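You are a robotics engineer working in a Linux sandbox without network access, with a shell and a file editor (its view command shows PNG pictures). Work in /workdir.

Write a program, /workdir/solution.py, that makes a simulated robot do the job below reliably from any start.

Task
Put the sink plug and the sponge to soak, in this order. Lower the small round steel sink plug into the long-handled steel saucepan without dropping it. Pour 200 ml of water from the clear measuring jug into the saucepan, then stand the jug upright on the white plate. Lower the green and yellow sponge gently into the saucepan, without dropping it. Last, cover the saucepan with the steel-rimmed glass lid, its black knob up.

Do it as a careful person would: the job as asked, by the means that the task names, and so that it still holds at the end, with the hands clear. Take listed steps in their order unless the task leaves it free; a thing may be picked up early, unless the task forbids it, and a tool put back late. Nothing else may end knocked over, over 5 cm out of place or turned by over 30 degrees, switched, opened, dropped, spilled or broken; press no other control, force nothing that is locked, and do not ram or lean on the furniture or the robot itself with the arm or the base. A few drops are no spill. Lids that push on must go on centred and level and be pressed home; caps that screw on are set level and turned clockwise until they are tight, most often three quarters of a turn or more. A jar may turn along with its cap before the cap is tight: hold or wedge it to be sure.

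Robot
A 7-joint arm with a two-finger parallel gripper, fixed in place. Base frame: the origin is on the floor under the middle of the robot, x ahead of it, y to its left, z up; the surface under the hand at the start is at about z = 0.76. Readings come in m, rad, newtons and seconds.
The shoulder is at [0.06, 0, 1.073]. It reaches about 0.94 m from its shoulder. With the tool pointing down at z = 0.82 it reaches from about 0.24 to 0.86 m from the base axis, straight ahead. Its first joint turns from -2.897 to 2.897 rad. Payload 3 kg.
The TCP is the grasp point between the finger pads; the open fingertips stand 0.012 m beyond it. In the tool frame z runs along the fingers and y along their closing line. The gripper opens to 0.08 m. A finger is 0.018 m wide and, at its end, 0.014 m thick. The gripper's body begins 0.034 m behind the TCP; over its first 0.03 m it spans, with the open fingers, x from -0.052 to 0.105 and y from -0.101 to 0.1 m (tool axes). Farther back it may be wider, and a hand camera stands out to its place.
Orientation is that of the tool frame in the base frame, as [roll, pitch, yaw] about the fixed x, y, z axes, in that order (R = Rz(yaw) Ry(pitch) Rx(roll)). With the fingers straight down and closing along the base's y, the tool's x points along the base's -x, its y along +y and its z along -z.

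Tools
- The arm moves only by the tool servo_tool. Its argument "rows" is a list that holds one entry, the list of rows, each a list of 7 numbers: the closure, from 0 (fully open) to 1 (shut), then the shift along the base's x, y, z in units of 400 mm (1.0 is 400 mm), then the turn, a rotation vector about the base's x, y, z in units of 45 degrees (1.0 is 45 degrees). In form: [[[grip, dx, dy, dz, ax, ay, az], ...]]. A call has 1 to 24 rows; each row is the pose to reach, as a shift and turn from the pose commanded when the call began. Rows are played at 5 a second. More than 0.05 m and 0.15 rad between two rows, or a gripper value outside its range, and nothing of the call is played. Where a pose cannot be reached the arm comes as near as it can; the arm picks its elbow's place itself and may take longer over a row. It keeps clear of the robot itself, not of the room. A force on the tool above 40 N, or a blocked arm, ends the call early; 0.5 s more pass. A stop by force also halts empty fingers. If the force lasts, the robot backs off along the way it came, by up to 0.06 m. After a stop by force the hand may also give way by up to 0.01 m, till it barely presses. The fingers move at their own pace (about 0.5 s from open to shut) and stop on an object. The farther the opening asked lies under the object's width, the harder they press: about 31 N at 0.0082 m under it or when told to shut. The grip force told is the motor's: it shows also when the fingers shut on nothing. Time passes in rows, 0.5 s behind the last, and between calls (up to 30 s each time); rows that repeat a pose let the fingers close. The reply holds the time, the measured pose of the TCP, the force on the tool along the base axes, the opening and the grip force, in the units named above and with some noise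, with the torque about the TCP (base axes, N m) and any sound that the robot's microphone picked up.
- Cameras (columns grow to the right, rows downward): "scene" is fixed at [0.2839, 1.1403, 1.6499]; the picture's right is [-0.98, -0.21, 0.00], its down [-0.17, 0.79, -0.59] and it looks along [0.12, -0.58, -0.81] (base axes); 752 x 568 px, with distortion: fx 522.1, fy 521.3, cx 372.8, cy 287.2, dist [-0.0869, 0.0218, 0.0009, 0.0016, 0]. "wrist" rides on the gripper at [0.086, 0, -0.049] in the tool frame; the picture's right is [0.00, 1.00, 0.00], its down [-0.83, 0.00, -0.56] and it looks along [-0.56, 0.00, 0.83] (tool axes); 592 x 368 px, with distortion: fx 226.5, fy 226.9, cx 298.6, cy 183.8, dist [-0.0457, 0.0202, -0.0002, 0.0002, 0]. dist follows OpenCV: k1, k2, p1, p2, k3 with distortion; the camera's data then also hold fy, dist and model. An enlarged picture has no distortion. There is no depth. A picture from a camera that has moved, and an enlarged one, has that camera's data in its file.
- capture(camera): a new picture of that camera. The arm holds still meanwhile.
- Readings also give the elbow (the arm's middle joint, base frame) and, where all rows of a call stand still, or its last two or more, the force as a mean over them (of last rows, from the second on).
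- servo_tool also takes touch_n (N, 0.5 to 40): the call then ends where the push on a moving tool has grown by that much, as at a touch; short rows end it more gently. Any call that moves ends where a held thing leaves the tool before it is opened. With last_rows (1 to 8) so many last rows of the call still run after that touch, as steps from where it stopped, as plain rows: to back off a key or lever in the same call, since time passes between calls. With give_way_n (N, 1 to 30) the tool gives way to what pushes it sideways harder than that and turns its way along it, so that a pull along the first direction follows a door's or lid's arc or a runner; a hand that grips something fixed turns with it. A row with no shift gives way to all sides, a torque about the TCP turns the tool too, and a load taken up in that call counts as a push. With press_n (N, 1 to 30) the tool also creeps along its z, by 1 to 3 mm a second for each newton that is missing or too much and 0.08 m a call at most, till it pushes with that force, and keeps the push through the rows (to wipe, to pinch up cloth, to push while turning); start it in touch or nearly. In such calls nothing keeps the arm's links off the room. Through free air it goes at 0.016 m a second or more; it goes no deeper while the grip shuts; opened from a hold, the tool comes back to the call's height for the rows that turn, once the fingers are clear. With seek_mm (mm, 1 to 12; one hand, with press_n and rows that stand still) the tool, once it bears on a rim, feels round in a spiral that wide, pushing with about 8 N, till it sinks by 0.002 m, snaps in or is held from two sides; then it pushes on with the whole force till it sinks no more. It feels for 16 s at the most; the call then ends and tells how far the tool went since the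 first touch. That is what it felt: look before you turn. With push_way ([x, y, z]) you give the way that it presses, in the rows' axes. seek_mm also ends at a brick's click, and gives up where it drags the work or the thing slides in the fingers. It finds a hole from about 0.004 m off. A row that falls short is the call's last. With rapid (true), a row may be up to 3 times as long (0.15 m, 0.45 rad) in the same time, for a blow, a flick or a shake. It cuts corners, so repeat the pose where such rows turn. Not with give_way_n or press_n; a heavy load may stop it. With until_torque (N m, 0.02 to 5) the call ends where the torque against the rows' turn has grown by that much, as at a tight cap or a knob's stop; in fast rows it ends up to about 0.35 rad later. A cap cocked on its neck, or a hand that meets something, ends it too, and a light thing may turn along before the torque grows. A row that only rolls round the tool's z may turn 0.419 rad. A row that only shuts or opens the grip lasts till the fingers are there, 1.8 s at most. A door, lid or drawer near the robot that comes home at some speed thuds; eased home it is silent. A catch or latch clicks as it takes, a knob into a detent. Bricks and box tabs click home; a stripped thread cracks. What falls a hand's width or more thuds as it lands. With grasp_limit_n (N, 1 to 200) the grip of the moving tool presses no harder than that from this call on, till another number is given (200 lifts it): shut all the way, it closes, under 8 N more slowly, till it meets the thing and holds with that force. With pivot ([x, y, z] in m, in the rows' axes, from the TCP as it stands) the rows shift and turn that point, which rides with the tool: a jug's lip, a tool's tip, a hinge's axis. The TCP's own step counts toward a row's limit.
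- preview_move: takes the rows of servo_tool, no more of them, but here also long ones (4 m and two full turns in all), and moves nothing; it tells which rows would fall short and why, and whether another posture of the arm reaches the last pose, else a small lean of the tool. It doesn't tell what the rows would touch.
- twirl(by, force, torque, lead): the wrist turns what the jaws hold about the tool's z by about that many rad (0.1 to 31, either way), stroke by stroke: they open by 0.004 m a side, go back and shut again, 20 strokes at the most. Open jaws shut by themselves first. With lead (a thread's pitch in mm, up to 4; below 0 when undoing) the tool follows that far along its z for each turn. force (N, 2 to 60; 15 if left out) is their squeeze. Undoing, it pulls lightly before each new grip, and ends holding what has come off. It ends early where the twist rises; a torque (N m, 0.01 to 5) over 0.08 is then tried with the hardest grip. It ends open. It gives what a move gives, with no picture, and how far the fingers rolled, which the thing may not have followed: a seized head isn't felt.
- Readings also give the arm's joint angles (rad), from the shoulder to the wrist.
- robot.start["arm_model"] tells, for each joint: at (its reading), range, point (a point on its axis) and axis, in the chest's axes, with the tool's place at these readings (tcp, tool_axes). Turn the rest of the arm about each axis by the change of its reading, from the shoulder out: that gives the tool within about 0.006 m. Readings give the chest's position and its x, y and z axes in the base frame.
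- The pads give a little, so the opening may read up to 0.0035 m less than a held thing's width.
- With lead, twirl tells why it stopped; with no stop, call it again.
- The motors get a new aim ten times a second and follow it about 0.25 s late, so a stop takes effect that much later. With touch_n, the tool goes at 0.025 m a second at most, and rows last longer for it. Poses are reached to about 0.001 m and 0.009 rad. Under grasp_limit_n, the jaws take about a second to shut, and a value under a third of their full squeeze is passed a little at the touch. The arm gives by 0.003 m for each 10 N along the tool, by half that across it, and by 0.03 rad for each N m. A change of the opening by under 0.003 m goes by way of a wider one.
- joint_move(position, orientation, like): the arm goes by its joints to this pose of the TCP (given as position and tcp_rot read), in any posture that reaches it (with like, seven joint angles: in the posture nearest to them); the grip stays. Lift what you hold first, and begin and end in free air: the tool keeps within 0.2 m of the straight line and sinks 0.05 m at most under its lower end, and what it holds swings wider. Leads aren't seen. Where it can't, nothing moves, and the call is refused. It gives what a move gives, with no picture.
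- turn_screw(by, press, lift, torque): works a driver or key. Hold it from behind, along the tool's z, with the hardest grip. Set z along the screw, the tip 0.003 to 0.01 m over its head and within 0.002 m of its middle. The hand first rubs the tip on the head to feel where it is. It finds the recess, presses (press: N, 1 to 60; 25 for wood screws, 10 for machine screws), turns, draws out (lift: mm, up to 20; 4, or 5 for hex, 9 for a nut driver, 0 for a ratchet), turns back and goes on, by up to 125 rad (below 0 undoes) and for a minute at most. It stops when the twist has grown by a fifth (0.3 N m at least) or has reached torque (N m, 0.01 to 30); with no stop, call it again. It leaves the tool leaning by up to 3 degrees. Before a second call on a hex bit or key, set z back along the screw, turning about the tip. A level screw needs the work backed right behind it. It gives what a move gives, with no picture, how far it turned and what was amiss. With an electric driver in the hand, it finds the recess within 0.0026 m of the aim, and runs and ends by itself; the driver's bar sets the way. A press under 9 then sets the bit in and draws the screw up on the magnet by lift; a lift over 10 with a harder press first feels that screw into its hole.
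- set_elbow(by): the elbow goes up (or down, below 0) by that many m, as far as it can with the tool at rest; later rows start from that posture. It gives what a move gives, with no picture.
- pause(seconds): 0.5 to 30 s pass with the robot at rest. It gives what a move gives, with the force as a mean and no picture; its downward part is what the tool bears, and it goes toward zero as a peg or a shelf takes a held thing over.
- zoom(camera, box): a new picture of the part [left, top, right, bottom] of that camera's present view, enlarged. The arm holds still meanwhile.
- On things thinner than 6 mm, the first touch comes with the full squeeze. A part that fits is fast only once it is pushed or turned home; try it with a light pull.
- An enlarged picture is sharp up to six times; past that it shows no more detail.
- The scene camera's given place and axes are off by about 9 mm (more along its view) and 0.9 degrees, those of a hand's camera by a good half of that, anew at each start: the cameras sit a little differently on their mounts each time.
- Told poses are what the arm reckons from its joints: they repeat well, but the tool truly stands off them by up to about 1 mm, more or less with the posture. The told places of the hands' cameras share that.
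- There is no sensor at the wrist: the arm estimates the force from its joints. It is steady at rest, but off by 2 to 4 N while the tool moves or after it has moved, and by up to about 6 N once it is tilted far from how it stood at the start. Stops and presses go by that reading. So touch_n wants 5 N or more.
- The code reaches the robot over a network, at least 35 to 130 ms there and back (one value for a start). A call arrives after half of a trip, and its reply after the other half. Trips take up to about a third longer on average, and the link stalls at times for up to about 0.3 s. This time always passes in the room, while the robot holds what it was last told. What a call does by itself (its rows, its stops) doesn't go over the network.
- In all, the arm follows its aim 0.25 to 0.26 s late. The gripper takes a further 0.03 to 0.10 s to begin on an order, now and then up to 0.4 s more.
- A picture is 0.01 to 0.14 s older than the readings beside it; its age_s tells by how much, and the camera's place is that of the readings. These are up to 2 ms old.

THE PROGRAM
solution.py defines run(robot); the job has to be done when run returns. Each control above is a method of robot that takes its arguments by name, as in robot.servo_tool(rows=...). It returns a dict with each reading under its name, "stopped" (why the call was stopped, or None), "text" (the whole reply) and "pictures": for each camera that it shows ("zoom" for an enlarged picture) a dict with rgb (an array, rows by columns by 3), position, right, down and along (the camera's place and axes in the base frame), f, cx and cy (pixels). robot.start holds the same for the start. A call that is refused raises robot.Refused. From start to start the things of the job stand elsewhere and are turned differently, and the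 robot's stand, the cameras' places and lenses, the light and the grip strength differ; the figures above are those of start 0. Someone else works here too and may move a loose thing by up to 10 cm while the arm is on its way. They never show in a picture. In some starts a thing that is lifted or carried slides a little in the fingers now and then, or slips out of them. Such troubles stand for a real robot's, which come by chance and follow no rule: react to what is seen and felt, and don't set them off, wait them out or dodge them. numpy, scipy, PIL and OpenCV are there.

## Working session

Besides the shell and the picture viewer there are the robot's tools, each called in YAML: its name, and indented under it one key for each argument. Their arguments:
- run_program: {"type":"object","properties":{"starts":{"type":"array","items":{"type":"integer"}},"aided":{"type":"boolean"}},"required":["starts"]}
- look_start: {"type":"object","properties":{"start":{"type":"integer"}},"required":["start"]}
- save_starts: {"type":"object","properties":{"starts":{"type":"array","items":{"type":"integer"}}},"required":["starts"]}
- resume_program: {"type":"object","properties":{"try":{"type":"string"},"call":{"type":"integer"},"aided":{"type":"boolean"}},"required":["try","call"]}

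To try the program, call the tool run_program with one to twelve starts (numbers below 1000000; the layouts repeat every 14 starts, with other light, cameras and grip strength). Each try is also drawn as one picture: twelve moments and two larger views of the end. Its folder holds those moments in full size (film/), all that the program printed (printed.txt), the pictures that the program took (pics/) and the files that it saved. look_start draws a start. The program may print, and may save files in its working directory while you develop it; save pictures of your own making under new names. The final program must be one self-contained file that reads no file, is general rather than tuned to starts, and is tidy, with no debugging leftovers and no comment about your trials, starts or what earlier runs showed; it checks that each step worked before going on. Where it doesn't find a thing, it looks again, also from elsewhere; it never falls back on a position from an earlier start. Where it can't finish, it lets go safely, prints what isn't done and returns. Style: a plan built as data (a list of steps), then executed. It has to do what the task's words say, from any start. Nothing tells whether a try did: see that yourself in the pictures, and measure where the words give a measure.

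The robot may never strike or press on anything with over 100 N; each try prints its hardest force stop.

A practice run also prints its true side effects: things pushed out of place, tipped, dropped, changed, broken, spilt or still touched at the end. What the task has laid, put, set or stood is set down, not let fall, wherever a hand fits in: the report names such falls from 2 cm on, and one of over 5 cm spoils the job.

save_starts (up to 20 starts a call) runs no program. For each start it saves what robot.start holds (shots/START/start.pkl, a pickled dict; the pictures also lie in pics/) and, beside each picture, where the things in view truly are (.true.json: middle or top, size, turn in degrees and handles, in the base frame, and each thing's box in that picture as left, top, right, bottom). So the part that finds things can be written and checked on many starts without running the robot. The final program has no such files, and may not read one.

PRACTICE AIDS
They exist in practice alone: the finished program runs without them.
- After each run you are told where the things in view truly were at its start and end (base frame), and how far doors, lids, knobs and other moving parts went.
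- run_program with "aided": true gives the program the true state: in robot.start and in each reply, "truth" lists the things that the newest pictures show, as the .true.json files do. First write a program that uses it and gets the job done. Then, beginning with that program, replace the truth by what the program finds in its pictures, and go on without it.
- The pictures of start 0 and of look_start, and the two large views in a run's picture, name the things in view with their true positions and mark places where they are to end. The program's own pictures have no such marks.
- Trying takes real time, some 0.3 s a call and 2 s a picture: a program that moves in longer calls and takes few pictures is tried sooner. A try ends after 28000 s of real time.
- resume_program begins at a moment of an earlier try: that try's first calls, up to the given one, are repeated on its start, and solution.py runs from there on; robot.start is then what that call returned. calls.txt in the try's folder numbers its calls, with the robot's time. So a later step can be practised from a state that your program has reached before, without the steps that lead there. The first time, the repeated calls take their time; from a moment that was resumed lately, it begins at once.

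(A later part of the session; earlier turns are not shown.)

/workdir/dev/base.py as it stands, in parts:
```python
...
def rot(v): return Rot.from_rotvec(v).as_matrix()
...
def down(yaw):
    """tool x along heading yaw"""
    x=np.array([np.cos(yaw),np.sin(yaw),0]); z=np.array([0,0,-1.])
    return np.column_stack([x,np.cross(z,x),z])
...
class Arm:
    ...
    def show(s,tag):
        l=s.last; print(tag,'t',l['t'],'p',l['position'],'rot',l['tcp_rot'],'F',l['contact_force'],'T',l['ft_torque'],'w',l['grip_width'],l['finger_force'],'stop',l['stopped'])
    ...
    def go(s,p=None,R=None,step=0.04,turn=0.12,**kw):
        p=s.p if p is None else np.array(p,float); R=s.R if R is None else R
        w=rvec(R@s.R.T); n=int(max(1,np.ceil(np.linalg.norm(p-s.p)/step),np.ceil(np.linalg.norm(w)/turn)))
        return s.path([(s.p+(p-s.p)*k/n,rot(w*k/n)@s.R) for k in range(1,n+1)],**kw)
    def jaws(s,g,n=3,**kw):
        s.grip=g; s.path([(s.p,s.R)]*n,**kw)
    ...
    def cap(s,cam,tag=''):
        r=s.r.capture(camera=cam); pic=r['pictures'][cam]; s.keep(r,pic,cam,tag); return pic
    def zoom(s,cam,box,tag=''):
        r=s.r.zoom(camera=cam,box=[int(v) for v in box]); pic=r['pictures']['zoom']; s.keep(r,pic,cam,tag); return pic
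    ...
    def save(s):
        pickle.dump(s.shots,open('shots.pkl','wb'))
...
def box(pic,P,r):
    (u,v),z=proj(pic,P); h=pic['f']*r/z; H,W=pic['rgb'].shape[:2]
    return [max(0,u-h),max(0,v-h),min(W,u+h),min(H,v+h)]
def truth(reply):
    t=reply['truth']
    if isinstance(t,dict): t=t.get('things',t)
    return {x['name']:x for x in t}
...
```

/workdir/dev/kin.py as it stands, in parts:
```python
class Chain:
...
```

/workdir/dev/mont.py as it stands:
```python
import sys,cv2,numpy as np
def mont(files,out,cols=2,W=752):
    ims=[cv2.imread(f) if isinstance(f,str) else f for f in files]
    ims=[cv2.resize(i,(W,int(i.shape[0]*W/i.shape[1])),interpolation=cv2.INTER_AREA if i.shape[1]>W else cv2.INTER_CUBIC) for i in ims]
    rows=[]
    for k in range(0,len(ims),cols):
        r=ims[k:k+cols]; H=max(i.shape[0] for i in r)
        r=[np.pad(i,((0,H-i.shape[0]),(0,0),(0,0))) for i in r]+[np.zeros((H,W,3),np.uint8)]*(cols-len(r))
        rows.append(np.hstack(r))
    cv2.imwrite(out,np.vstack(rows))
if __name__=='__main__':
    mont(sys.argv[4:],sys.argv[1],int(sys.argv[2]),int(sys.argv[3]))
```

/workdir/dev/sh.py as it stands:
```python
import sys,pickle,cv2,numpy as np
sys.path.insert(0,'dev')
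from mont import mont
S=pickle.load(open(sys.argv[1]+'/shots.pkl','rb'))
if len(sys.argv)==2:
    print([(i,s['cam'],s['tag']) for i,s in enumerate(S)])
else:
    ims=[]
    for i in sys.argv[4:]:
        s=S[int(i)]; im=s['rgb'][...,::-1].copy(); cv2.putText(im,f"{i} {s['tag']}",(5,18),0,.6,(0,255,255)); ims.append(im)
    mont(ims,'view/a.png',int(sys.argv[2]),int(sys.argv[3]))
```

run_program:
  starts: [1,2,3,4,5,6,7,9,10,12,13,14]
  aided: true

```text
start 1: the program ran to its end; ended at 9 s after 11 calls; force stops 0; side effects: none; picture: runs/005_start1/film.png
truly, at the start (base frame, m): plug middle [0.259, 0.393, 0.773], turned -33.0 degrees; saucepan middle [0.433, 0.65, 0.809], turned 0.0 degrees; measuring jug middle [0.175, 0.67, 0.832], turned 0.0 degrees; side plate middle [0.298, 0.875, 0.77], turned -76.0 degrees; sponge middle [0.108, 0.481, 0.776]; saucepan lid middle [0.555, 0.419, 0.789], turned 88.0 degrees; storage jar lid middle [0.005, 0.665, 0.894], turned 12.0 degrees; storage jar middle [0.005, 0.665, 0.829], turned 12.0 degrees
truly, at the end (base frame, m): plug middle [0.259, 0.393, 0.773], turned -33.0 degrees; saucepan middle [0.433, 0.65, 0.809], turned 0.0 degrees; measuring jug middle [0.175, 0.67, 0.832], turned 0.0 degrees; side plate middle [0.298, 0.875, 0.77], turned -76.0 degrees; sponge middle [0.108, 0.481, 0.776]; saucepan lid middle [0.555, 0.419, 0.789], turned 88.0 degrees; storage jar lid middle [0.005, 0.665, 0.894], turned 12.0 degrees; storage jar middle [0.005, 0.665, 0.829], turned 12.0 degrees; almond bowl middle [-0.02, 0.865, 0.783], turned 0.0 degrees; spoon middle [-0.105, 0.685, 0.769], turned 94.0 degrees; teaspoon middle [-0.17, 0.675, 0.767], turned 87.0 degrees; cashew bowl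 middle [-0.14, 0.825, 0.78], turned 0.0 degrees
A t 2.8 p [0.3053, 0.549, 1.2089] rot [3.14, -0.104, -1.99] F [-0.7, -1.2, -1.3] T [0.11, -0.06, 0.1] w 0.0799 0.1 stop None
[[ 1.15  0.22  0.    1.41 -0.    1.62 -0.  ]] [1.096, 0.213, 0.063, 1.417, -0.012, 1.616, 0.007] chest axes: [[1.0, 0.0, 0.0], [0.0, 1.0, 0.0], [0.0, 0.0, 1.0]]
B t 6.0 p [0.3995, 0.5733, 1.2284] rot [-3.142, -0.281, -0.422] F [0.3, 0.1, -1.4] T [0.07, -0.03, 0.18] w 0.0799 0.2 stop None
[[ 1.12  0.37  0.    1.18 -0.28  1.58 -1.6 ]] [1.108, 0.372, 0.021, 1.182, -0.288, 1.581, -1.597]
C t 8.8 p [0.1407, 0.6694, 1.0728] rot [3.14, -0.248, 0.026] F [-0.3, 0.1, -0.6] T [-0.04, 0.01, 0.03] w 0.0 27.8 stop None

start 2: the program ran to its end; ended at 8 s after 11 calls; force stops 0; side effects: none; picture: runs/005_start2/film.png
truly, at the start (base frame, m): plug middle [0.238, 0.295, 0.773], turned -5.0 degrees; saucepan middle [0.533, 0.55, 0.809], turned 0.0 degrees; measuring jug middle [0.275, 0.57, 0.832], turned 0.0 degrees; side plate middle [0.34, 0.76, 0.77], turned 179.0 degrees; sponge middle [0.133, 0.393, 0.776]; saucepan lid middle [0.863, 0.319, 0.789], turned -141.0 degrees; storage jar lid middle [0.105, 0.565, 0.894], turned 12.0 degrees; storage jar middle [0.105, 0.565, 0.829], turned 12.0 degrees
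truly, at the end (base frame, m): plug middle [0.238, 0.295, 0.773], turned -5.0 degrees; saucepan middle [0.533, 0.55, 0.809], turned 0.0 degrees; measuring jug middle [0.275, 0.57, 0.832], turned 0.0 degrees; side plate middle [0.34, 0.76, 0.77], turned 179.0 degrees; sponge middle [0.133, 0.393, 0.776]; saucepan lid middle [0.863, 0.319, 0.789], turned -141.0 degrees; storage jar lid middle [0.105, 0.565, 0.894], turned 12.0 degrees; storage jar middle [0.105, 0.565, 0.829], turned 12.0 degrees; almond bowl middle [0.08, 0.765, 0.783], turned 0.0 degrees; spoon middle [-0.005, 0.585, 0.769], turned 94.0 degrees; cashew bowl middle [-0.04, 0.725, 0.78], turned 0.0 degrees; teaspoon middle [-0.07, 0.575, 0.767], turned 87.0 degrees
A t 2.3 p [0.386, 0.4599, 1.2087] rot [3.141, -0.11, -2.181] F [-0.2, 0.8, 0.2] T [-0.08, -0.08, -0.07] w 0.0801 0.0 stop None
[[ 0.95  0.08  0.    1.59 -0.    1.58 -0.  ]] [1.007, 0.082, -0.056, 1.59, 0.003, 1.578, -0.007] chest axes: [[1.0, 0.0, 0.0], [0.0, 1.0, 0.0], [0.0, 0.0, 1.0]]
B t 5.3 p [0.483, 0.4651, 1.2282] rot [3.138, -0.285, -0.615] F [-1.1, 1.5, 0.0] T [-0.18, -0.22, -0.16] w 0.0801 0.1 stop None
[[ 0.92  0.22  0.    1.4  -0.28  1.51 -1.59]] [0.904, 0.22, 0.023, 1.401, -0.29, 1.517, -1.587]
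C t 7.7 p [0.241, 0.5725, 1.0734] rot [3.14, -0.253, -0.164] F [-0.5, 1.3, 0.0] T [-0.12, -0.07, -0.25] w 0.0 33.1 stop None

start 3: the program ran to its end; ended at 8 s after 11 calls; force stops 0; side effects: none; picture: runs/005_start3/film.png
truly, at the start (base frame, m): plug middle [0.248, 0.383, 0.773], turned 80.0 degrees; saucepan middle [0.483, 0.65, 0.809], turned 0.0 degrees; measuring jug middle [0.209, 0.618, 0.832], turned -95.0 degrees; side plate middle [0.209, 0.887, 0.77], turned 87.0 degrees; sponge middle [0.078, 0.441, 0.776]; saucepan lid middle [0.643, 0.413, 0.789], turned -79.0 degrees; storage jar lid middle [0.055, 0.665, 0.894], turned 12.0 degrees
truly, at the end (base frame, m): plug middle [0.248, 0.383, 0.773], turned 80.0 degrees; saucepan middle [0.483, 0.65, 0.809], turned 0.0 degrees; measuring jug middle [0.209, 0.618, 0.832], turned -95.0 degrees; side plate middle [0.209, 0.887, 0.77], turned 87.0 degrees; sponge middle [0.078, 0.441, 0.776]; saucepan lid middle [0.643, 0.413, 0.789], turned -79.0 degrees; storage jar lid middle [0.055, 0.665, 0.894], turned 12.0 degrees; storage jar middle [0.055, 0.665, 0.829], turned 12.0 degrees; spoon middle [-0.055, 0.685, 0.769], turned 94.0 degrees; almond bowl middle [0.03, 0.865, 0.783], turned 0.0 degrees; teaspoon middle [-0.12, 0.675, 0.767], turned 87.0 degrees
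A t 2.1 p [0.3487, 0.5519, 1.2092] rot [3.14, -0.112, -2.053] F [0.2, -2.1, -1.7] T [0.05, -0.04, -0.05] w 0.0799 0.0 stop None
[[ 1.09  0.3   0.    1.29  0.    1.66 -0.  ]] [1.018, 0.302, 0.089, 1.29, -0.023, 1.662, 0.014] chest axes: [[1.0, 0.0, 0.0], [0.0, 1.0, 0.0], [0.0, 0.0, 1.0]]
B t 5.2 p [0.4446, 0.5701, 1.2287] rot [-3.142, -0.283, -0.481] F [-0.9, -1.4, 1.1] T [-0.02, -0.12, 0.15] w 0.0799 0.1 stop None
[[ 1.06  0.48  0.    1.02 -0.28  1.64 -1.62]] [1.021, 0.478, 0.066, 1.018, -0.314, 1.639, -1.602]
C t 7.7 p [0.1914, 0.6338, 1.0728] rot [3.136, -0.253, -0.056] F [-0.2, -2.2, 1.1] T [0.03, 0.01, 0.11] w 0.0 16.2 stop None

start 4: the program ran to its end; ended at 8 s after 11 calls; force stops 0; side effects: none; picture: runs/005_start4/film.png
truly, at the start (base frame, m): plug middle [0.465, 0.402, 0.773], turned 24.0 degrees; saucepan middle [0.483, 0.55, 0.809], turned 0.0 degrees; measuring jug middle [0.197, 0.556, 0.832], turned -96.0 degrees; side plate middle [0.297, 0.773, 0.77], turned -88.0 degrees; sponge middle [0.27, 0.391, 0.776]; saucepan lid middle [0.641, 0.318, 0.789], turned -179.0 degrees; storage jar lid middle [0.055, 0.565, 0.894], turned 12.0 degrees
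truly, at the end (base frame, m): plug middle [0.465, 0.402, 0.773], turned 24.0 degrees; saucepan middle [0.483, 0.55, 0.809], turned 0.0 degrees; measuring jug middle [0.197, 0.556, 0.832], turned -96.0 degrees; side plate middle [0.297, 0.773, 0.77], turned -88.0 degrees; sponge middle [0.27, 0.391, 0.776]; saucepan lid middle [0.641, 0.318, 0.789], turned -179.0 degrees; storage jar lid middle [0.055, 0.565, 0.894], turned 12.0 degrees; storage jar middle [0.055, 0.565, 0.829], turned 12.0 degrees; almond bowl middle [0.03, 0.765, 0.783], turned 0.0 degrees; spoon middle [-0.055, 0.585, 0.769], turned 94.0 degrees; teaspoon middle [-0.12, 0.575, 0.767], turned 87.0 degrees; cashew bowl middle [-0.09, 0.725, 0.78], turned 0.0 degrees
A t 2.1 p [0.3415, 0.4558, 1.2095] rot [-3.14, -0.108, -2.122] F [0.5, -0.6, 0.2] T [0.09, -0.05, 0.13] w 0.08 0.0 stop None
[[ 1.02 -0.01  0.    1.7   0.    1.56  0.  ]] [1.023, -0.01, -0.003, 1.703, -0.002, 1.555, 0.0] chest axes: [[1.0, 0.0, 0.0], [0.0, 1.0, 0.0], [0.0, 0.0, 1.0]]
B t 5.1 p [0.4384, 0.4674, 1.2282] rot [3.14, -0.285, -0.553] F [0.5, 1.6, -0.4] T [-0.05, -0.1, 0.0] w 0.08 0.1 stop None
[[ 0.98  0.12  0.    1.54 -0.28  1.48 -1.58]] [0.951, 0.12, 0.035, 1.536, -0.29, 1.484, -1.576]
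C t 7.5 p [0.1798, 0.5721, 1.0732] rot [3.141, -0.25, -0.063] F [0.7, 0.4, 3.1] T [0.03, 0.03, 0.13] w 0.0 17.8 stop None

start 5: the program ran to its end; ended at 8 s after 11 calls; force stops 0; side effects: none; picture: runs/005_start5/film.png
truly, at the start (base frame, m): plug middle [0.562, -0.057, 0.773], turned -39.0 degrees; saucepan middle [0.766, 0.083, 0.809], turned -45.0 degrees; measuring jug middle [0.597, 0.28, 0.832], turned -45.0 degrees; side plate middle [0.771, 0.417, 0.77], turned -45.0 degrees; sponge middle [0.339, 0.221, 0.776]; saucepan lid middle [0.808, -0.262, 0.789], turned 48.0 degrees; storage jar lid middle [0.474, 0.396, 0.894], turned -33.0 degrees
truly, at the end (base frame, m): plug middle [0.562, -0.057, 0.773], turned -39.0 degrees; saucepan middle [0.766, 0.083, 0.809], turned -45.0 degrees; measuring jug middle [0.597, 0.28, 0.832], turned -45.0 degrees; side plate middle [0.771, 0.417, 0.77], turned -45.0 degrees; sponge middle [0.339, 0.221, 0.776]; saucepan lid middle [0.808, -0.262, 0.789], turned 48.0 degrees; storage jar lid middle [0.474, 0.396, 0.894], turned -33.0 degrees; storage jar middle [0.474, 0.396, 0.829], turned -33.0 degrees; almond bowl middle [0.598, 0.555, 0.783], turned -45.0 degrees; spoon middle [0.41, 0.488, 0.769], turned 49.0 degrees; cashew bowl middle [0.484, 0.612, 0.78], turned -45.0 degrees; teaspoon middle [0.357, 0.527, 0.767], turned 42.0 degrees
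A t 2.2 p [0.599, 0.1183, 1.2096] rot [-3.14, -0.108, -2.929] F [-1.4, -1.4, 0.4] T [0.08, -0.24, 0.05] w 0.08 0.0 stop None
[[0.22 0.04 0.   1.64 0.   1.57 0.  ]] [0.173, 0.044, 0.045, 1.637, -0.003, 1.569, 0.005] chest axes: [[1.0, 0.0, -0.0001], [0.0, 1.0, 0.0], [0.0001, 0.0, 1.0]]
B t 5.4 p [0.675, 0.0562, 1.2289] rot [3.138, -0.286, -1.351] F [-2.7, 0.2, 2.7] T [0.06, -0.19, 0.02] w 0.08 0.0 stop None
[[ 0.18  0.18  0.    1.46 -0.28  1.5  -1.58]] [0.113, 0.178, 0.079, 1.457, -0.302, 1.504, -1.58]
C t 8.1 p [0.5742, 0.306, 1.0728] rot [3.138, -0.253, -0.89] F [-2.5, -0.1, 1.6] T [0.08, -0.31, 0.09] w 0.0 31.0 stop None

start 6: the program ran to its end; ended at 8 s after 11 calls; force stops 0; side effects: none; picture: runs/005_start6/film.png
truly, at the start (base frame, m): plug middle [0.232, 0.488, 0.773], turned -80.0 degrees; saucepan middle [0.483, 0.6, 0.809], turned 0.0 degrees; measuring jug middle [0.225, 0.62, 0.832], turned 0.0 degrees; side plate middle [0.284, 0.824, 0.77], turned -106.0 degrees; sponge middle [0.051, 0.476, 0.776]; saucepan lid middle [0.678, 0.395, 0.789], turned -93.0 degrees
truly, at the end (base frame, m): plug middle [0.232, 0.488, 0.773], turned -80.0 degrees; saucepan middle [0.483, 0.6, 0.809], turned 0.0 degrees; measuring jug middle [0.225, 0.62, 0.832], turned 0.0 degrees; side plate middle [0.284, 0.824, 0.77], turned -106.0 degrees; sponge middle [0.051, 0.476, 0.776]; saucepan lid middle [0.678, 0.395, 0.789], turned -93.0 degrees; storage jar lid middle [0.055, 0.615, 0.894], turned 12.0 degrees; storage jar middle [0.055, 0.615, 0.829], turned 12.0 degrees; almond bowl middle [0.03, 0.815, 0.783], turned 0.0 degrees; spoon middle [-0.055, 0.635, 0.769], turned 94.0 degrees; cashew bowl middle [-0.09, 0.775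, 0.78], turned 0.0 degrees; teaspoon middle [-0.12, 0.625, 0.767], turned 87.0 degrees
A t 2.5 p [0.345, 0.5039, 1.2098] rot [-3.138, -0.11, -2.084] F [-1.5, 1.0, 1.3] T [-0.08, 0.01, -0.09] w 0.0801 0.2 stop None
[[ 1.06  0.14  0.    1.52 -0.    1.6  -0.  ]] [0.923, 0.138, 0.147, 1.518, -0.023, 1.597, 0.012] chest axes: [[1.0, 0.0001, 0.0], [-0.0001, 1.0, 0.0], [0.0, 0.0, 1.0]]
B t 5.7 p [0.4418, 0.5183, 1.2286] rot [3.138, -0.285, -0.513] F [-1.7, 0.3, 0.6] T [-0.2, -0.12, 0.01] w 0.0801 0.0 stop None
[[ 1.02  0.28  0.    1.32 -0.28  1.54 -1.59]] [1.012, 0.279, 0.016, 1.316, -0.29, 1.543, -1.592]
C t 8.3 p [0.1906, 0.6216, 1.0734] rot [3.142, -0.251, -0.066] F [-2.4, -0.7, 1.7] T [0.0, -0.07, -0.16] w 0.0 27.7 stop None

start 7: the program ran to its end; ended at 8 s after 11 calls; force stops 0; side effects: none; picture: runs/005_start7/film.png
truly, at the start (base frame, m): plug middle [0.384, 0.385, 0.773], turned 173.0 degrees; saucepan middle [0.483, 0.55, 0.809], turned 0.0 degrees; measuring jug middle [0.225, 0.57, 0.832], turned 0.0 degrees; side plate middle [0.222, 0.777, 0.77], turned 178.0 degrees; sponge middle [0.252, 0.37, 0.776]; saucepan lid middle [0.599, 0.348, 0.789], turned -96.0 degrees; storage jar lid middle [0.055, 0.565, 0.894], turned 12.0 degrees; storage jar middle [0.055, 0.565, 0.829], turned 12.0 degrees
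truly, at the end (base frame, m): plug middle [0.384, 0.385, 0.773], turned 173.0 degrees; saucepan middle [0.483, 0.55, 0.809], turned 0.0 degrees; measuring jug middle [0.225, 0.57, 0.832], turned 0.0 degrees; side plate middle [0.222, 0.777, 0.77], turned 178.0 degrees; sponge middle [0.252, 0.37, 0.776]; saucepan lid middle [0.599, 0.348, 0.789], turned -96.0 degrees; storage jar lid middle [0.055, 0.565, 0.894], turned 12.0 degrees; storage jar middle [0.055, 0.565, 0.829], turned 12.0 degrees; almond bowl middle [0.03, 0.765, 0.783], turned 0.0 degrees; spoon middle [-0.055, 0.585, 0.769], turned 94.0 degrees; cashew bowl middle [-0.09, 0.725, 0.78], turned 0.0 degrees
A t 2.4 p [0.3421, 0.4561, 1.2096] rot [-3.138, -0.108, -2.124] F [-0.1, -2.4, 0.9] T [0.33, 0.09, 0.14] w 0.08 0.2 stop None
[[ 1.02 -0.01  0.    1.7   0.    1.56 -0.  ]] [1.117, -0.009, -0.099, 1.702, -0.003, 1.557, 0.0] chest axes: [[1.0, 0.0, 0.0], [0.0, 1.0, 0.0], [0.0, 0.0, 1.0]]
B t 5.4 p [0.4396, 0.4671, 1.2286] rot [-3.141, -0.286, -0.555] F [1.2, -0.8, 0.6] T [0.03, -0.04, -0.06] w 0.08 0.1 stop None
[[ 0.98  0.12  0.    1.54 -0.28  1.48 -1.58]] [1.035, 0.12, -0.058, 1.534, -0.279, 1.48, -1.583]
C t 7.9 p [0.1911, 0.5717, 1.0735] rot [-3.142, -0.255, -0.084] F [0.2, 0.1, 1.1] T [-0.01, 0.04, 0.08] w 0.0 21.6 stop None

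start 9: the program ran to its end; ended at 9 s after 11 calls; force stops 0; side effects: none; picture: runs/005_start9/film.png
truly, at the start (base frame, m): plug middle [0.546, -0.065, 0.773], turned -149.0 degrees; saucepan middle [0.801, 0.047, 0.809], turned -45.0 degrees; measuring jug middle [0.633, 0.244, 0.832], turned -45.0 degrees; side plate middle [0.783, 0.359, 0.77], turned -41.0 degrees; sponge middle [0.433, 0.071, 0.776]; saucepan lid middle [0.815, -0.276, 0.789], turned -41.0 degrees
truly, at the end (base frame, m): plug middle [0.546, -0.065, 0.773], turned -149.0 degrees; saucepan middle [0.801, 0.047, 0.809], turned -45.0 degrees; measuring jug middle [0.633, 0.244, 0.832], turned -45.0 degrees; side plate middle [0.783, 0.359, 0.77], turned -41.0 degrees; sponge middle [0.433, 0.071, 0.776]; saucepan lid middle [0.815, -0.276, 0.789], turned -41.0 degrees; storage jar lid middle [0.509, 0.361, 0.894], turned -33.0 degrees; storage jar middle [0.509, 0.361, 0.829], turned -33.0 degrees; almond bowl middle [0.633, 0.52, 0.783], turned -45.0 degrees; spoon middle [0.445, 0.453, 0.769], turned 49.0 degrees; cashew bowl middle [0.52, 0.576, 0.78], turned -45.0 degrees; teaspoon middle [0.392, 0.491, 0.767], turned 42.0 degrees
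A t 2.4 p [0.6329, 0.088, 1.209] rot [-3.138, -0.108, -2.993] F [-1.1, 0.6, 0.6] T [-0.08, 0.11, -0.13] w 0.08 0.0 stop None
[[ 0.15  0.14  0.    1.52 -0.    1.6   0.  ]] [0.162, 0.138, -0.009, 1.518, -0.002, 1.595, 0.005] chest axes: [[1.0, 0.0, 0.0], [0.0, 1.0, 0.0], [0.0, 0.0, 1.0]]
B t 6.1 p [0.7049, 0.0225, 1.2282] rot [3.14, -0.284, -1.419] F [-1.6, -1.5, -1.1] T [-0.08, -0.06, -0.06] w 0.08 0.0 stop None
[[ 0.12  0.28  0.    1.32 -0.28  1.54 -1.59]] [0.077, 0.284, 0.059, 1.309, -0.302, 1.546, -1.581]
C t 9.3 p [0.6117, 0.2693, 1.073] rot [3.141, -0.25, -0.971] F [-2.0, -0.5, 0.0] T [-0.09, -0.21, -0.04] w 0.0 20.4 stop None

start 10: the program ran to its end; ended at 8 s after 11 calls; force stops 0; side effects: none; picture: runs/005_start10/film.png
truly, at the start (base frame, m): plug middle [0.523, -0.018, 0.773], turned -67.0 degrees; saucepan middle [0.731, 0.118, 0.809], turned -45.0 degrees; measuring jug middle [0.51, 0.289, 0.832], turned -125.0 degrees; side plate middle [0.702, 0.47, 0.77], turned -137.0 degrees; sponge middle [0.293, 0.228, 0.776]; saucepan lid middle [0.845, -0.26, 0.789], turned 135.0 degrees
truly, at the end (base frame, m): plug middle [0.523, -0.018, 0.773], turned -67.0 degrees; saucepan middle [0.731, 0.118, 0.809], turned -45.0 degrees; measuring jug middle [0.51, 0.289, 0.832], turned -125.0 degrees; side plate middle [0.702, 0.47, 0.77], turned -137.0 degrees; sponge middle [0.293, 0.228, 0.776]; saucepan lid middle [0.845, -0.26, 0.789], turned 135.0 degrees; storage jar lid middle [0.438, 0.431, 0.894], turned -33.0 degrees; storage jar middle [0.438, 0.431, 0.829], turned -33.0 degrees; spoon middle [0.375, 0.523, 0.769], turned 49.0 degrees; almond bowl middle [0.562, 0.59, 0.783], turned -45.0 degrees; teaspoon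 middle [0.322, 0.562, 0.767], turned 42.0 degrees; cashew bowl middle [0.449, 0.647, 0.78], turned -45.0 degrees
A t 1.8 p [0.5665, 0.1466, 1.2093] rot [-3.14, -0.112, -2.857] F [-1.4, 0.2, 1.0] T [0.05, -0.28, 0.17] w 0.0801 0.1 stop None
[[ 0.28 -0.04  0.    1.74 -0.    1.55 -0.  ]] [0.166, -0.035, 0.115, 1.731, 0.002, 1.557, -0.005] chest axes: [[1.0, 0.0001, -0.0001], [-0.0001, 1.0, 0.0], [0.0001, 0.0, 1.0]]
B t 4.9 p [0.6451, 0.0897, 1.2289] rot [-3.138, -0.284, -1.288] F [-1.0, 0.1, 0.4] T [0.04, -0.14, 0.1] w 0.0801 0.1 stop None
[[ 0.25  0.09  0.    1.58 -0.28  1.47 -1.58]] [0.141, 0.084, 0.112, 1.581, -0.295, 1.47, -1.573]
C t 7.6 p [0.506, 0.3148, 1.0729] rot [3.141, -0.251, -0.815] F [-0.9, -1.3, 2.0] T [0.17, -0.19, 0.08] w 0.0 29.8 stop None

start 12: the program ran to its end; ended at 8 s after 11 calls; force stops 0; side effects: none; picture: runs/005_start12/film.png
truly, at the start (base frame, m): plug middle [0.307, 0.496, 0.773], turned 111.0 degrees; saucepan middle [0.433, 0.65, 0.809], turned 0.0 degrees; measuring jug middle [0.175, 0.67, 0.832], turned 0.0 degrees; side plate middle [0.2, 0.89, 0.77], turned 0.0 degrees; sponge middle [-0.009, 0.403, 0.776]; saucepan lid middle [0.752, 0.411, 0.789], turned 90.0 degrees
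truly, at the end (base frame, m): plug middle [0.307, 0.496, 0.773], turned 111.0 degrees; saucepan middle [0.433, 0.65, 0.809], turned 0.0 degrees; measuring jug middle [0.175, 0.67, 0.832], turned 0.0 degrees; side plate middle [0.2, 0.89, 0.77], turned 0.0 degrees; sponge middle [-0.009, 0.403, 0.776]; saucepan lid middle [0.752, 0.411, 0.789], turned 90.0 degrees; storage jar lid middle [0.005, 0.665, 0.894], turned 12.0 degrees; storage jar middle [0.005, 0.665, 0.829], turned 12.0 degrees; almond bowl middle [-0.02, 0.865, 0.783], turned 0.0 degrees; spoon middle [-0.105, 0.685, 0.769], turned 94.0 degrees; teaspoon middle [-0.17, 0.675, 0.767], turned 87.0 degrees; cashew bowl middle [-0.14, 0.825, 0.78], turned 0.0 degrees
A t 2.1 p [0.305, 0.5493, 1.2093] rot [-3.136, -0.107, -1.99] F [-0.5, -0.8, -0.6] T [0.12, -0.05, 0.06] w 0.08 0.1 stop None
[[ 1.15  0.22  0.    1.41  0.    1.62 -0.  ]] [1.122, 0.215, 0.035, 1.414, -0.012, 1.62, 0.005] chest axes: [[1.0, 0.0001, 0.0], [-0.0001, 1.0, -0.0001], [0.0, 0.0001, 1.0]]
B t 5.2 p [0.3995, 0.573, 1.2279] rot [3.14, -0.281, -0.414] F [-1.3, -0.4, -0.5] T [-0.04, -0.07, 0.04] w 0.08 0.0 stop None
[[ 1.12  0.37  0.    1.18 -0.28  1.58 -1.6 ]] [1.119, 0.37, 0.005, 1.185, -0.283, 1.578, -1.607]
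C t 8.0 p [0.1407, 0.669, 1.073] rot [-3.142, -0.25, 0.027] F [0.6, -1.4, 0.1] T [0.03, 0.06, 0.14] w 0.0 27.9 stop None

start 13: the program ran to its end; ended at 9 s after 11 calls; force stops 0; side effects: none; picture: runs/005_start13/film.png
truly, at the start (base frame, m): plug middle [0.457, 0.34, 0.773], turned -138.0 degrees; saucepan middle [0.533, 0.6, 0.809], turned 0.0 degrees; measuring jug middle [0.275, 0.62, 0.832], turned 0.0 degrees; side plate middle [0.317, 0.823, 0.77], turned -106.0 degrees; sponge middle [0.256, 0.427, 0.776]; saucepan lid middle [0.692, 0.386, 0.789], turned 15.0 degrees; storage jar lid middle [0.105, 0.615, 0.894], turned 12.0 degrees; storage jar middle [0.105, 0.615, 0.829], turned 12.0 degrees
truly, at the end (base frame, m): plug middle [0.457, 0.34, 0.773], turned -138.0 degrees; saucepan middle [0.533, 0.6, 0.809], turned 0.0 degrees; measuring jug middle [0.275, 0.62, 0.832], turned 0.0 degrees; side plate middle [0.317, 0.823, 0.77], turned -106.0 degrees; sponge middle [0.256, 0.427, 0.776]; saucepan lid middle [0.692, 0.386, 0.789], turned 15.0 degrees; storage jar lid middle [0.105, 0.615, 0.894], turned 12.0 degrees; storage jar middle [0.105, 0.615, 0.829], turned 12.0 degrees; almond bowl middle [0.08, 0.815, 0.783], turned 0.0 degrees; spoon middle [-0.005, 0.635, 0.769], turned 94.0 degrees; cashew bowl middle [-0.04, 0.775, 0.78], turned 0.0 degrees; teaspoon middle [-0.07, 0.625, 0.767], turned 87.0 degrees
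A t 3.0 p [0.3906, 0.5071, 1.2093] rot [-3.142, -0.113, -2.146] F [0.2, 0.5, 1.1] T [-0.07, 0.05, 0.04] w 0.0801 0.0 stop None
[[ 0.99  0.23  0.    1.39  0.    1.63 -0.  ]] [0.991, 0.236, 0.002, 1.382, -0.002, 1.637, -0.002] chest axes: [[1.0, -0.0001, -0.0001], [0.0001, 1.0, 0.0], [0.0001, 0.0, 1.0]]
B t 6.2 p [0.4869, 0.5166, 1.2289] rot [3.141, -0.283, -0.578] F [-0.3, 0.4, 0.4] T [-0.08, -0.05, -0.08] w 0.0801 0.1 stop None
[[ 0.97  0.39  0.    1.16 -0.28  1.59 -1.6 ]] [0.941, 0.389, 0.037, 1.155, -0.297, 1.59, -1.597]
C t 8.9 p [0.2408, 0.6225, 1.0728] rot [-3.14, -0.246, -0.138] F [0.5, -0.3, 1.1] T [0.0, 0.06, 0.08] w 0.0 28.6 stop None

start 14: the program ran to its end; ended at 9 s after 11 calls; force stops 0; side effects: none; picture: runs/005_start14/film.png
truly, at the start (base frame, m): plug middle [0.554, 0.335, 0.773], turned -164.0 degrees; saucepan middle [0.483, 0.6, 0.809], turned 0.0 degrees; measuring jug middle [0.171, 0.427, 0.832], turned 133.0 degrees; side plate middle [0.25, 0.84, 0.77], turned 0.0 degrees; sponge middle [0.443, 0.371, 0.776]; saucepan lid middle [0.753, 0.366, 0.789], turned -99.0 degrees; storage jar lid middle [0.055, 0.615, 0.894], turned 12.0 degrees; storage jar middle [0.055, 0.615, 0.829], turned 12.0 degrees
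truly, at the end (base frame, m): plug middle [0.554, 0.335, 0.773], turned -164.0 degrees; saucepan middle [0.483, 0.6, 0.809], turned 0.0 degrees; measuring jug middle [0.171, 0.427, 0.832], turned 133.0 degrees; side plate middle [0.25, 0.84, 0.77], turned 0.0 degrees; sponge middle [0.443, 0.371, 0.776]; saucepan lid middle [0.753, 0.366, 0.789], turned -99.0 degrees; storage jar lid middle [0.055, 0.615, 0.894], turned 12.0 degrees; storage jar middle [0.055, 0.615, 0.829], turned 12.0 degrees
A t 2.6 p [0.3453, 0.5036, 1.2092] rot [-3.141, -0.11, -2.082] F [-0.5, -0.5, -1.3] T [-0.04, -0.01, 0.03] w 0.0799 0.0 stop None
[[ 1.05  0.14  0.    1.52 -0.    1.6  -0.  ]] [1.107, 0.136, -0.056, 1.52, 0.007, 1.595, -0.009] chest axes: [[1.0, 0.0, 0.0], [0.0, 1.0, -0.0001], [0.0, 0.0001, 1.0]]
B t 5.7 p [0.442, 0.5186, 1.2282] rot [3.142, -0.284, -0.511] F [-2.3, -0.7, -1.8] T [0.1, -0.29, 0.06] w 0.0799 0.0 stop None
[[ 1.02  0.28  0.    1.32 -0.28  1.54 -1.59]] [0.99, 0.276, 0.044, 1.323, -0.297, 1.536, -1.59]
C t 8.6 p [0.1629, 0.4177, 1.0729] rot [-3.142, -0.251, -0.114] F [1.4, 0.9, 0.7] T [-0.04, 0.15, 0.02] w 0.0 27.3 stop None
```

```bash
cd /workdir; ls runs
```

```text
002_start8
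003_start8
004_start0
005_start1
005_start10
005_start12
005_start13
005_start14
005_start2
005_start3
005_start4
005_start5
005_start6
005_start7
005_start9
```

```bash
cd /workdir; cat > dev/e5.py <<'EOF'
def Rz(a): return rot([0,0,a])
def Ry(a): return rot([0,a,0])
def Rx(a): return rot([a,0,0])
D=np.radians
def run(robot):
    import io,contextlib
    with open('log.txt','w') as f, contextlib.redirect_stdout(f): run2(robot)
def run2(robot):
    a=Arm(robot); ch=Chain(robot.start)
    T=truth(robot.start)
    sc=robot.start['pictures']['scene']
    def tell(tag,name,zoom=False):
        if zoom: a.zoom('scene',box(sc,a.p,0.14),tag)
        a.cap('wrist',tag)
        t=truth(a.reply)
        a.show(tag); print('     ',{k:v for k,v in (t.get(name) or {}).items() if k not in('box','size','name')},(t.get('saucepan') or {}).get('centre'))
        return t.get(name) or {}
    try:
        s=T['saucepan']; pan=np.array(s['centre'])-Rz(np.radians(s['yaw']))@[0.083,0,0]; pan[2]=0.8525
        b=np.arctan2(pan[1],pan[0]-0.06)
        j=T['measuring jug']
        for lean,gp in ((30,[0.076,0,0.134]),(30,[0.088,0,0.128]),(15,[0.077,0,0.134])):
            print('=====',lean,gp)
            jR=Rz(np.radians(j['yaw'])); jp=np.array(j['centre'])-jR@[0.0153,0,0]; jp[2]=0.76
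            gR=Ry(np.radians(lean))@down(0); gp=np.array(gp); a.grip=0.45
            if a.p[2]>1: a.go(jp+jR@gp+[0,0,.05],jR@gR)
            a.go(jp+jR@gp,jR@gR,step=.02); a.jaws(1,2); a.go(a.p+[0,0,.015],step=0.005); tell('juglift','measuring jug')
            for lim in (17,14,11):
                a.jaws(1,5,grasp_limit_n=lim)
                if tell('lim%d'%lim,'measuring jug')['tilt']>4: break
            a.go(a.p-[0,0,.015],step=0.005); a.jaws(0.45,2,grasp_limit_n=200); j=tell('free','measuring jug')
        a.go(a.p+[0,0,.1])
        c=np.array(T['sponge']['corners'])[:,:2]; P=np.array(T['sponge']['centre']); e=c[1]-c[2]; yaw=np.arctan2(e[1],e[0]); a.grip=0
        a.go([P[0],P[1],0.98],down(yaw)); a.go([P[0],P[1],0.86]); P=np.array(tell('near','sponge')['centre']); a.go([P[0],P[1],0.86]); a.go([P[0],P[1],0.793],step=0.015)
        a.jaws(1-0.050/0.08,4); tell('50','sponge'); a.go(a.p+[0,0,0.19],step=0.03); tell('lift','sponge',True)
        R=down(b+np.pi); side=R[:,1]; R2=R@Rx(D(-12))@Ry(D(3))
        a.go(pan+side*0.030+[0,0,0.13],R2); tell('over','sponge')
        a.go(pan+side*0.028+[0,0,0.0],step=0.02); a.show('in')
        a.go(a.p-[0,0,0.06],step=0.004,touch_n=6); tell('down','sponge',True)
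        a.jaws(1-0.066/0.08,3); tell('open','sponge'); a.go(a.p+[0,0,0.13],step=0.015); tell('out','sponge',True)
        P=np.array(T['saucepan lid']['centre']); bl=np.arctan2(P[1],P[0]-.06); R=down(bl+np.pi)@Ry(D(-15)); a.grip=0
        a.go([P[0],P[1],0.92],R); P=np.array(tell('hover','saucepan lid')['centre']); a.go([P[0],P[1],0.86]); a.go([P[0],P[1],0.810],step=0.015); a.jaws(1,2); a.show('shut')
        a.go(a.p+[0,0,0.15],step=0.03); a.go(pan+[0,0,0.1],down(b+np.pi)@Ry(D(-15))); tell('over','saucepan lid')
        a.go(pan+[0,0,0.06]); a.go(a.p-[0,0,0.04],step=0.003,touch_n=8); tell('down','saucepan lid'); a.jaws(0,2); a.go(a.p+[0,0,0.12]); tell('end','saucepan lid',True)
        a.go(a.p+[0.2,0.2,0.1]); print(a.last['text'],list(a.last))
    finally:
        a.save()
EOF
cat dev/base.py dev/kin.py dev/e5.py > solution.py
```

```text
(no output)
```

run_program:
  starts: [3]
  aided: true

```text
start 3: the program ran to its end; ended at 68 s after 66 calls; force stops 0; side effects: none; picture: runs/006_start3/film.png
truly, at the start (base frame, m): plug middle [0.248, 0.383, 0.773], turned 80.0 degrees; saucepan middle [0.483, 0.65, 0.809], turned 0.0 degrees; measuring jug middle [0.209, 0.618, 0.832], turned -95.0 degrees; side plate middle [0.209, 0.887, 0.77], turned 87.0 degrees; sponge middle [0.078, 0.441, 0.776]; saucepan lid middle [0.643, 0.413, 0.789], turned -79.0 degrees; storage jar lid middle [0.055, 0.665, 0.894], turned 12.0 degrees
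truly, at the end (base frame, m): plug middle [0.248, 0.383, 0.773], turned 80.0 degrees; saucepan middle [0.484, 0.65, 0.809], turned 0.0 degrees; measuring jug middle [0.21, 0.617, 0.832], turned -95.0 degrees; side plate middle [0.209, 0.887, 0.77], turned 87.0 degrees; sponge middle [0.371, 0.665, 0.781]; saucepan lid middle [0.4, 0.649, 0.875], turned -52.0 degrees; big grinder jar middle [0.577, 0.9, 0.833], turned 0.0 degrees; big grinder jar lid middle [0.746, 0.671, 0.78], turned 20.0 degrees; mixer speed dial middle [0.856, 0.812, 0.832], turned to 0.0 degrees (shut 0.0, open 120.0)
truly, parts that move: kitchen scale tare button slides from 0 (shut) to 2 (open) mm: -0 at the start, -0 to -0 on the way, -0 at the end; dial turns from 0 (shut) to 355 (open) degrees: 0 at the start, 0 to 0 on the way, 0 at the end; mixer speed dial turns from 0 (shut) to 120 (open) degrees: 0 at the start, 0 to 0 on the way, 0 at the end
```

```bash
cd /workdir; d=$(ls -d runs/* | tail -1); echo $d; sed 's/rot \[[^]]*\]//; s/T \[[^]]*\]//; s/: the force on.*//; s/handles.*\]\]//; s/stop None//' $d/log.txt | tr -d "'" | grep -v "^joint\|^chest\|^elbow" | cut -c1-330 ; python3 dev/sh.py $d | tail -c 500
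```

```text
runs/006_start3
===== 30 [0.076, 0, 0.134]
juglift t 6.9 p [0.2038, 0.557, 0.9081]  F [1.4, 0.3, -2.6]  w 0.0218 21.0 
      {centre: [0.209, 0.61, 0.839], yaw: -95.0, tilt: 7, foot_top_z: [0.757, 0.922], } [0.483, 0.65, 0.809]
lim17 t 8.5 p [0.2038, 0.5571, 0.9081]  F [1.3, -0.1, -2.3]  w 0.0218 20.8 
      {centre: [0.209, 0.611, 0.839], yaw: -95.0, tilt: 7, foot_top_z: [0.757, 0.922], } [0.483, 0.65, 0.809]
free t 11.1 p [0.2037, 0.5572, 0.8943]  F [1.0, -0.6, 0.1]  w 0.0439 0.1 
      {centre: [0.209, 0.617, 0.832], yaw: -95.0, tilt: 0, foot_top_z: [0.76, 0.905], } [0.483, 0.65, 0.809]
===== 30 [0.088, 0, 0.128]
juglift t 14.5 p [0.203, 0.5448, 0.9019]  F [0.9, -2.1, -4.1]  w 0.0218 21.2 
      {centre: [0.209, 0.611, 0.839], yaw: -95.0, tilt: 6, foot_top_z: [0.757, 0.92], } [0.483, 0.65, 0.809]
lim17 t 16.2 p [0.203, 0.5446, 0.9019]  F [0.3, -1.7, -3.6]  w 0.0221 21.4 
      {centre: [0.209, 0.611, 0.839], yaw: -95.0, tilt: 6, foot_top_z: [0.757, 0.92], } [0.483, 0.65, 0.809]
free t 18.8 p [0.2028, 0.5444, 0.8877]  F [0.7, -1.6, 0.8]  w 0.0439 0.0 
      {centre: [0.209, 0.617, 0.832], yaw: -95.0, tilt: 0, foot_top_z: [0.76, 0.905], } [0.483, 0.65, 0.809]
===== 15 [0.077, 0, 0.134]
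juglift t 22.6 p [0.204, 0.5556, 0.9085]  F [0.9, -0.3, -4.3]  w 0.0218 20.9 
      {centre: [0.209, 0.61, 0.839], yaw: -95.0, tilt: 7, foot_top_z: [0.757, 0.922], } [0.483, 0.65, 0.809]
lim17 t 24.2 p [0.2039, 0.5555, 0.9084]  F [1.3, -1.1, -2.9]  w 0.0218 21.4 
      {centre: [0.209, 0.61, 0.839], yaw: -95.0, tilt: 7, foot_top_z: [0.757, 0.922], } [0.483, 0.65, 0.809]
free t 26.8 p [0.2041, 0.5554, 0.8945]  F [0.9, -0.2, 0.4]  w 0.0439 0.1 
      {centre: [0.21, 0.617, 0.832], yaw: -95.0, tilt: 0, foot_top_z: [0.76, 0.905], } [0.483, 0.65, 0.809]
near t 32.6 p [0.0784, 0.4405, 0.8603]  F [1.8, -1.8, 0.4]  w 0.0799 0.1 
      {centre: [0.078, 0.441, 0.776], corners: [[0.036, 0.475, 0.763], [0.03, 0.416, 0.763], [0.12, 0.407, 0.777], [0.126, 0.466, 0.763]], top_z: 0.792} [0.483, 0.65, 0.809]
50 t 36.5 p [0.0783, 0.4408, 0.7931]  F [0.6, -1.9, 2.6]  w 0.0516 3.2 
      {centre: [0.078, 0.441, 0.776], corners: [[0.037, 0.476, 0.763], [0.031, 0.415, 0.763], [0.119, 0.406, 0.763], [0.125, 0.467, 0.763]], top_z: 0.792} [0.483, 0.65, 0.809]
lift t 38.6 p [0.0782, 0.4407, 0.9828]  F [0.8, -0.7, -0.6]  w 0.0514 3.1 
      {centre: [0.077, 0.441, 0.965], corners: [[0.036, 0.476, 0.952], [0.03, 0.415, 0.951], [0.118, 0.406, 0.952], [0.124, 0.467, 0.952]], top_z: 0.981} [0.483, 0.65, 0.809]
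over t 41.5 p [0.3738, 0.6639, 0.9828]  F [1.1, -2.6, -0.3]  w 0.0514 3.2 
      {centre: [0.37, 0.664, 0.965], corners: [[0.36, 0.718, 0.956], [0.321, 0.639, 0.961], [0.379, 0.61, 0.973], [0.418, 0.69, 0.968]], top_z: 0.988} [0.483, 0.65, 0.809]
in t 43.6 p [0.3757, 0.6636, 0.8529]  F [0.2, -2.8, 0.1]  w 0.0514 3.0 
down t 46.2 p [0.3748, 0.6638, 0.8244]  F [1.3, -2.5, -1.4]  w 0.0514 3.2 stop stopped in row 10
      {centre: [0.372, 0.664, 0.806], corners: [[0.362, 0.718, 0.798], [0.322, 0.639, 0.802], [0.38, 0.61, 0.815], [0.42, 0.69, 0.811]], top_z: 0.829} [0.484, 0.65, 0.809]
open t 47.7 p [0.3755, 0.6637, 0.8245]  F [1.6, -2.4, -0.7]  w 0.0665 0.1 
      {centre: [0.371, 0.665, 0.781], corners: [[0.363, 0.718, 0.768], [0.325, 0.637, 0.768], [0.38, 0.612, 0.782], [0.417, 0.693, 0.794]], top_z: 0.797} [0.484, 0.65, 0.809]
out t 50.1 p [0.3751, 0.6625, 0.9535]  F [0.5, -0.8, -2.5]  w 0.0665 0.0 
      {centre: [0.371, 0.665, 0.781], corners: [[0.363, 0.718, 0.768], [0.325, 0.637, 0.768], [0.38, 0.612, 0.782], [0.417, 0.693, 0.794]], top_z: 0.797} [0.484, 0.65, 0.809]
hover t 52.9 p [0.6436, 0.412, 0.9198]  F [1.1, 0.5, 0.4]  w 0.0799 0.1 
      {centre: [0.643, 0.413, 0.789], yaw: -79.0, tilt: 0, foot_top_z: [0.76, 0.818], } [0.484, 0.65, 0.809]
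shut t 56.5 p [0.6437, 0.4124, 0.8099]  F [1.3, -2.4, 2.6]  w 0.0403 20.9 
over t 60.6 p [0.4008, 0.6498, 0.9523]  F [1.1, -1.3, -2.5]  w 0.0403 21.6 
      {centre: [0.401, 0.649, 0.931], yaw: -53.0, tilt: 0, foot_top_z: [0.902, 0.961], } [0.484, 0.65, 0.809]
down t 63.9 p [0.4004, 0.6493, 0.8959]  F [0.1, -2.7, -1.1]  w 0.0403 21.4 stop stopped in row 9
      {centre: [0.4, 0.649, 0.875], yaw: -52.0, tilt: 0, foot_top_z: [0.846, 0.905], } [0.484, 0.65, 0.809]
end t 66.5 p [0.4006, 0.6489, 1.0154]  F [-0.7, -2.8, -1.0]  w 0.0799 0.1 
      {centre: [0.4, 0.649, 0.875], yaw: -52.0, tilt: 0, foot_top_z: [0.846, 0.905], } [0.484, 0.65, 0.809]
t: 68.4
position: [0.4791, 0.7273, 1.0549]
tcp_rot: [3.135, 0.26, -2.051]
contact_force: [1.2, -1.9, 0.3]
ft_torque: [0.02, -0.08, 0.13]
grip_width: 0.0799
finger_force: 0.1
out of reach, approached as far as the arm can: row 4 (row 4: the arm is stretched; short by 0.033 m and 0.0 rad)
2, 'wrist', 'free'), (3, 'wrist', 'juglift'), (4, 'wrist', 'lim17'), (5, 'wrist', 'free'), (6, 'wrist', 'juglift'), (7, 'wrist', 'lim17'), (8, 'wrist', 'free'), (9, 'wrist', 'near'), (10, 'wrist', '50'), (11, 'scene', 'lift'), (12, 'wrist', 'lift'), (13, 'wrist', 'over'), (14, 'scene', 'down'), (15, 'wrist', 'down'), (16, 'wrist', 'open'), (17, 'scene', 'out'), (18, 'wrist', 'out'), (19, 'wrist', 'hover'), (20, 'wrist', 'over'), (21, 'wrist', 'down'), (22, 'scene', 'end'), (23, 'wrist', 'end')]
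```

```bash
cd /workdir; cat > dev/e6.py <<'EOF'
def Rz(a): return rot([0,0,a])
def Ry(a): return rot([0,a,0])
def Rx(a): return rot([a,0,0])
D=np.radians
def run(robot):
    import io,contextlib
    with open('log.txt','w') as f, contextlib.redirect_stdout(f): run2(robot)
def run2(robot):
    a=Arm(robot); T=truth(robot.start); sc=robot.start['pictures']['scene']
    def tell(tag):
        a.cap('wrist',tag); t=truth(a.reply).get('measuring jug')
        if not t: a.cap('scene',tag); t=truth(a.reply).get('measuring jug')
        print(tag,a.last['position'],a.last['grip_width'],a.last['finger_force'],a.last['stopped'],t['centre'],t['yaw'],'tilt',t['tilt'],t['foot_top_z'])
        return t
    try:
        j=T['measuring jug']
        for kind,lean,gp in TESTS:
            for lim in (13,200):
                print('=====',kind,lean,gp,lim)
                jR=Rz(np.radians(j['yaw'])); jp=np.array(j['centre'])-jR@[0.0153,0,0]; jp[2]=0.76
                gR=Ry(D(lean))@down(0) if kind=='side' else down(np.pi/2)@Ry(D(lean)); gp=np.array(gp); op=0.5 if kind=='side' else 0.2; a.grip=op
                if lim==13: a.go(jp+jR@gp+[0,0,.06],jR@gR)
                if kind=='side': a.go(jp+jR@(gp+[0.005,0,0]),jR@gR,step=.02)
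                a.go(jp+jR@gp,jR@gR,step=.02); a.jaws(1,3,grasp_limit_n=lim); a.go(a.p+[0,0,.025],step=0.005); a.jaws(1,3)
                tilt=tell('lift')['tilt']
                a.go(a.p-[0,0,.024],step=0.008); a.jaws(op,2,grasp_limit_n=200); j=tell('free')
                if tilt<7: break
            a.go(a.p+[0,0,.06])
    finally:
        a.save()
TESTS=[('side',0,[0.066,0,0.128]),('side',20,[0.069,0,0.128]),('side',20,[0.069,0,0.121]),('side',33,[0.0705,0,0.126]),('across',0,[0.0795,0,0.114]),('across',-25,[0.0795,0,0.124])]
EOF
cat dev/base.py dev/kin.py dev/e6.py > solution.py
```

```text
(no output)
```

run_program:
  starts: [3]
  aided: true

```text
start 3: the program ran to its end; ended at 88 s after 73 calls; force stops 0; side effects: none; picture: runs/007_start3/film.png
truly, at the start (base frame, m): plug middle [0.248, 0.383, 0.773], turned 80.0 degrees; saucepan middle [0.483, 0.65, 0.809], turned 0.0 degrees; measuring jug middle [0.209, 0.618, 0.832], turned -95.0 degrees; side plate middle [0.209, 0.887, 0.77], turned 87.0 degrees; sponge middle [0.078, 0.441, 0.776]; saucepan lid middle [0.643, 0.413, 0.789], turned -79.0 degrees; storage jar lid middle [0.055, 0.665, 0.894], turned 12.0 degrees
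truly, at the end (base frame, m): plug middle [0.248, 0.383, 0.773], turned 80.0 degrees; saucepan middle [0.483, 0.65, 0.809], turned 0.0 degrees; measuring jug middle [0.174, 0.548, 0.832], turned -95.0 degrees; side plate middle [0.209, 0.887, 0.77], turned 87.0 degrees; sponge middle [0.078, 0.441, 0.776]; saucepan lid middle [0.643, 0.413, 0.789], turned -79.0 degrees; storage jar lid middle [0.055, 0.665, 0.894], turned 12.0 degrees; storage jar middle [0.055, 0.665, 0.829], turned 12.0 degrees; spoon middle [-0.055, 0.685, 0.769], turned 94.0 degrees; teaspoon middle [-0.12, 0.675, 0.767], turned 87.0 degrees; almond bowl middle [0.03, 0.865, 0.783], turned 0.0 degrees
truly, parts that move: kitchen scale tare button slides from 0 (shut) to 2 (open) mm: -0 at the start, -0 to -0 on the way, -0 at the end
```

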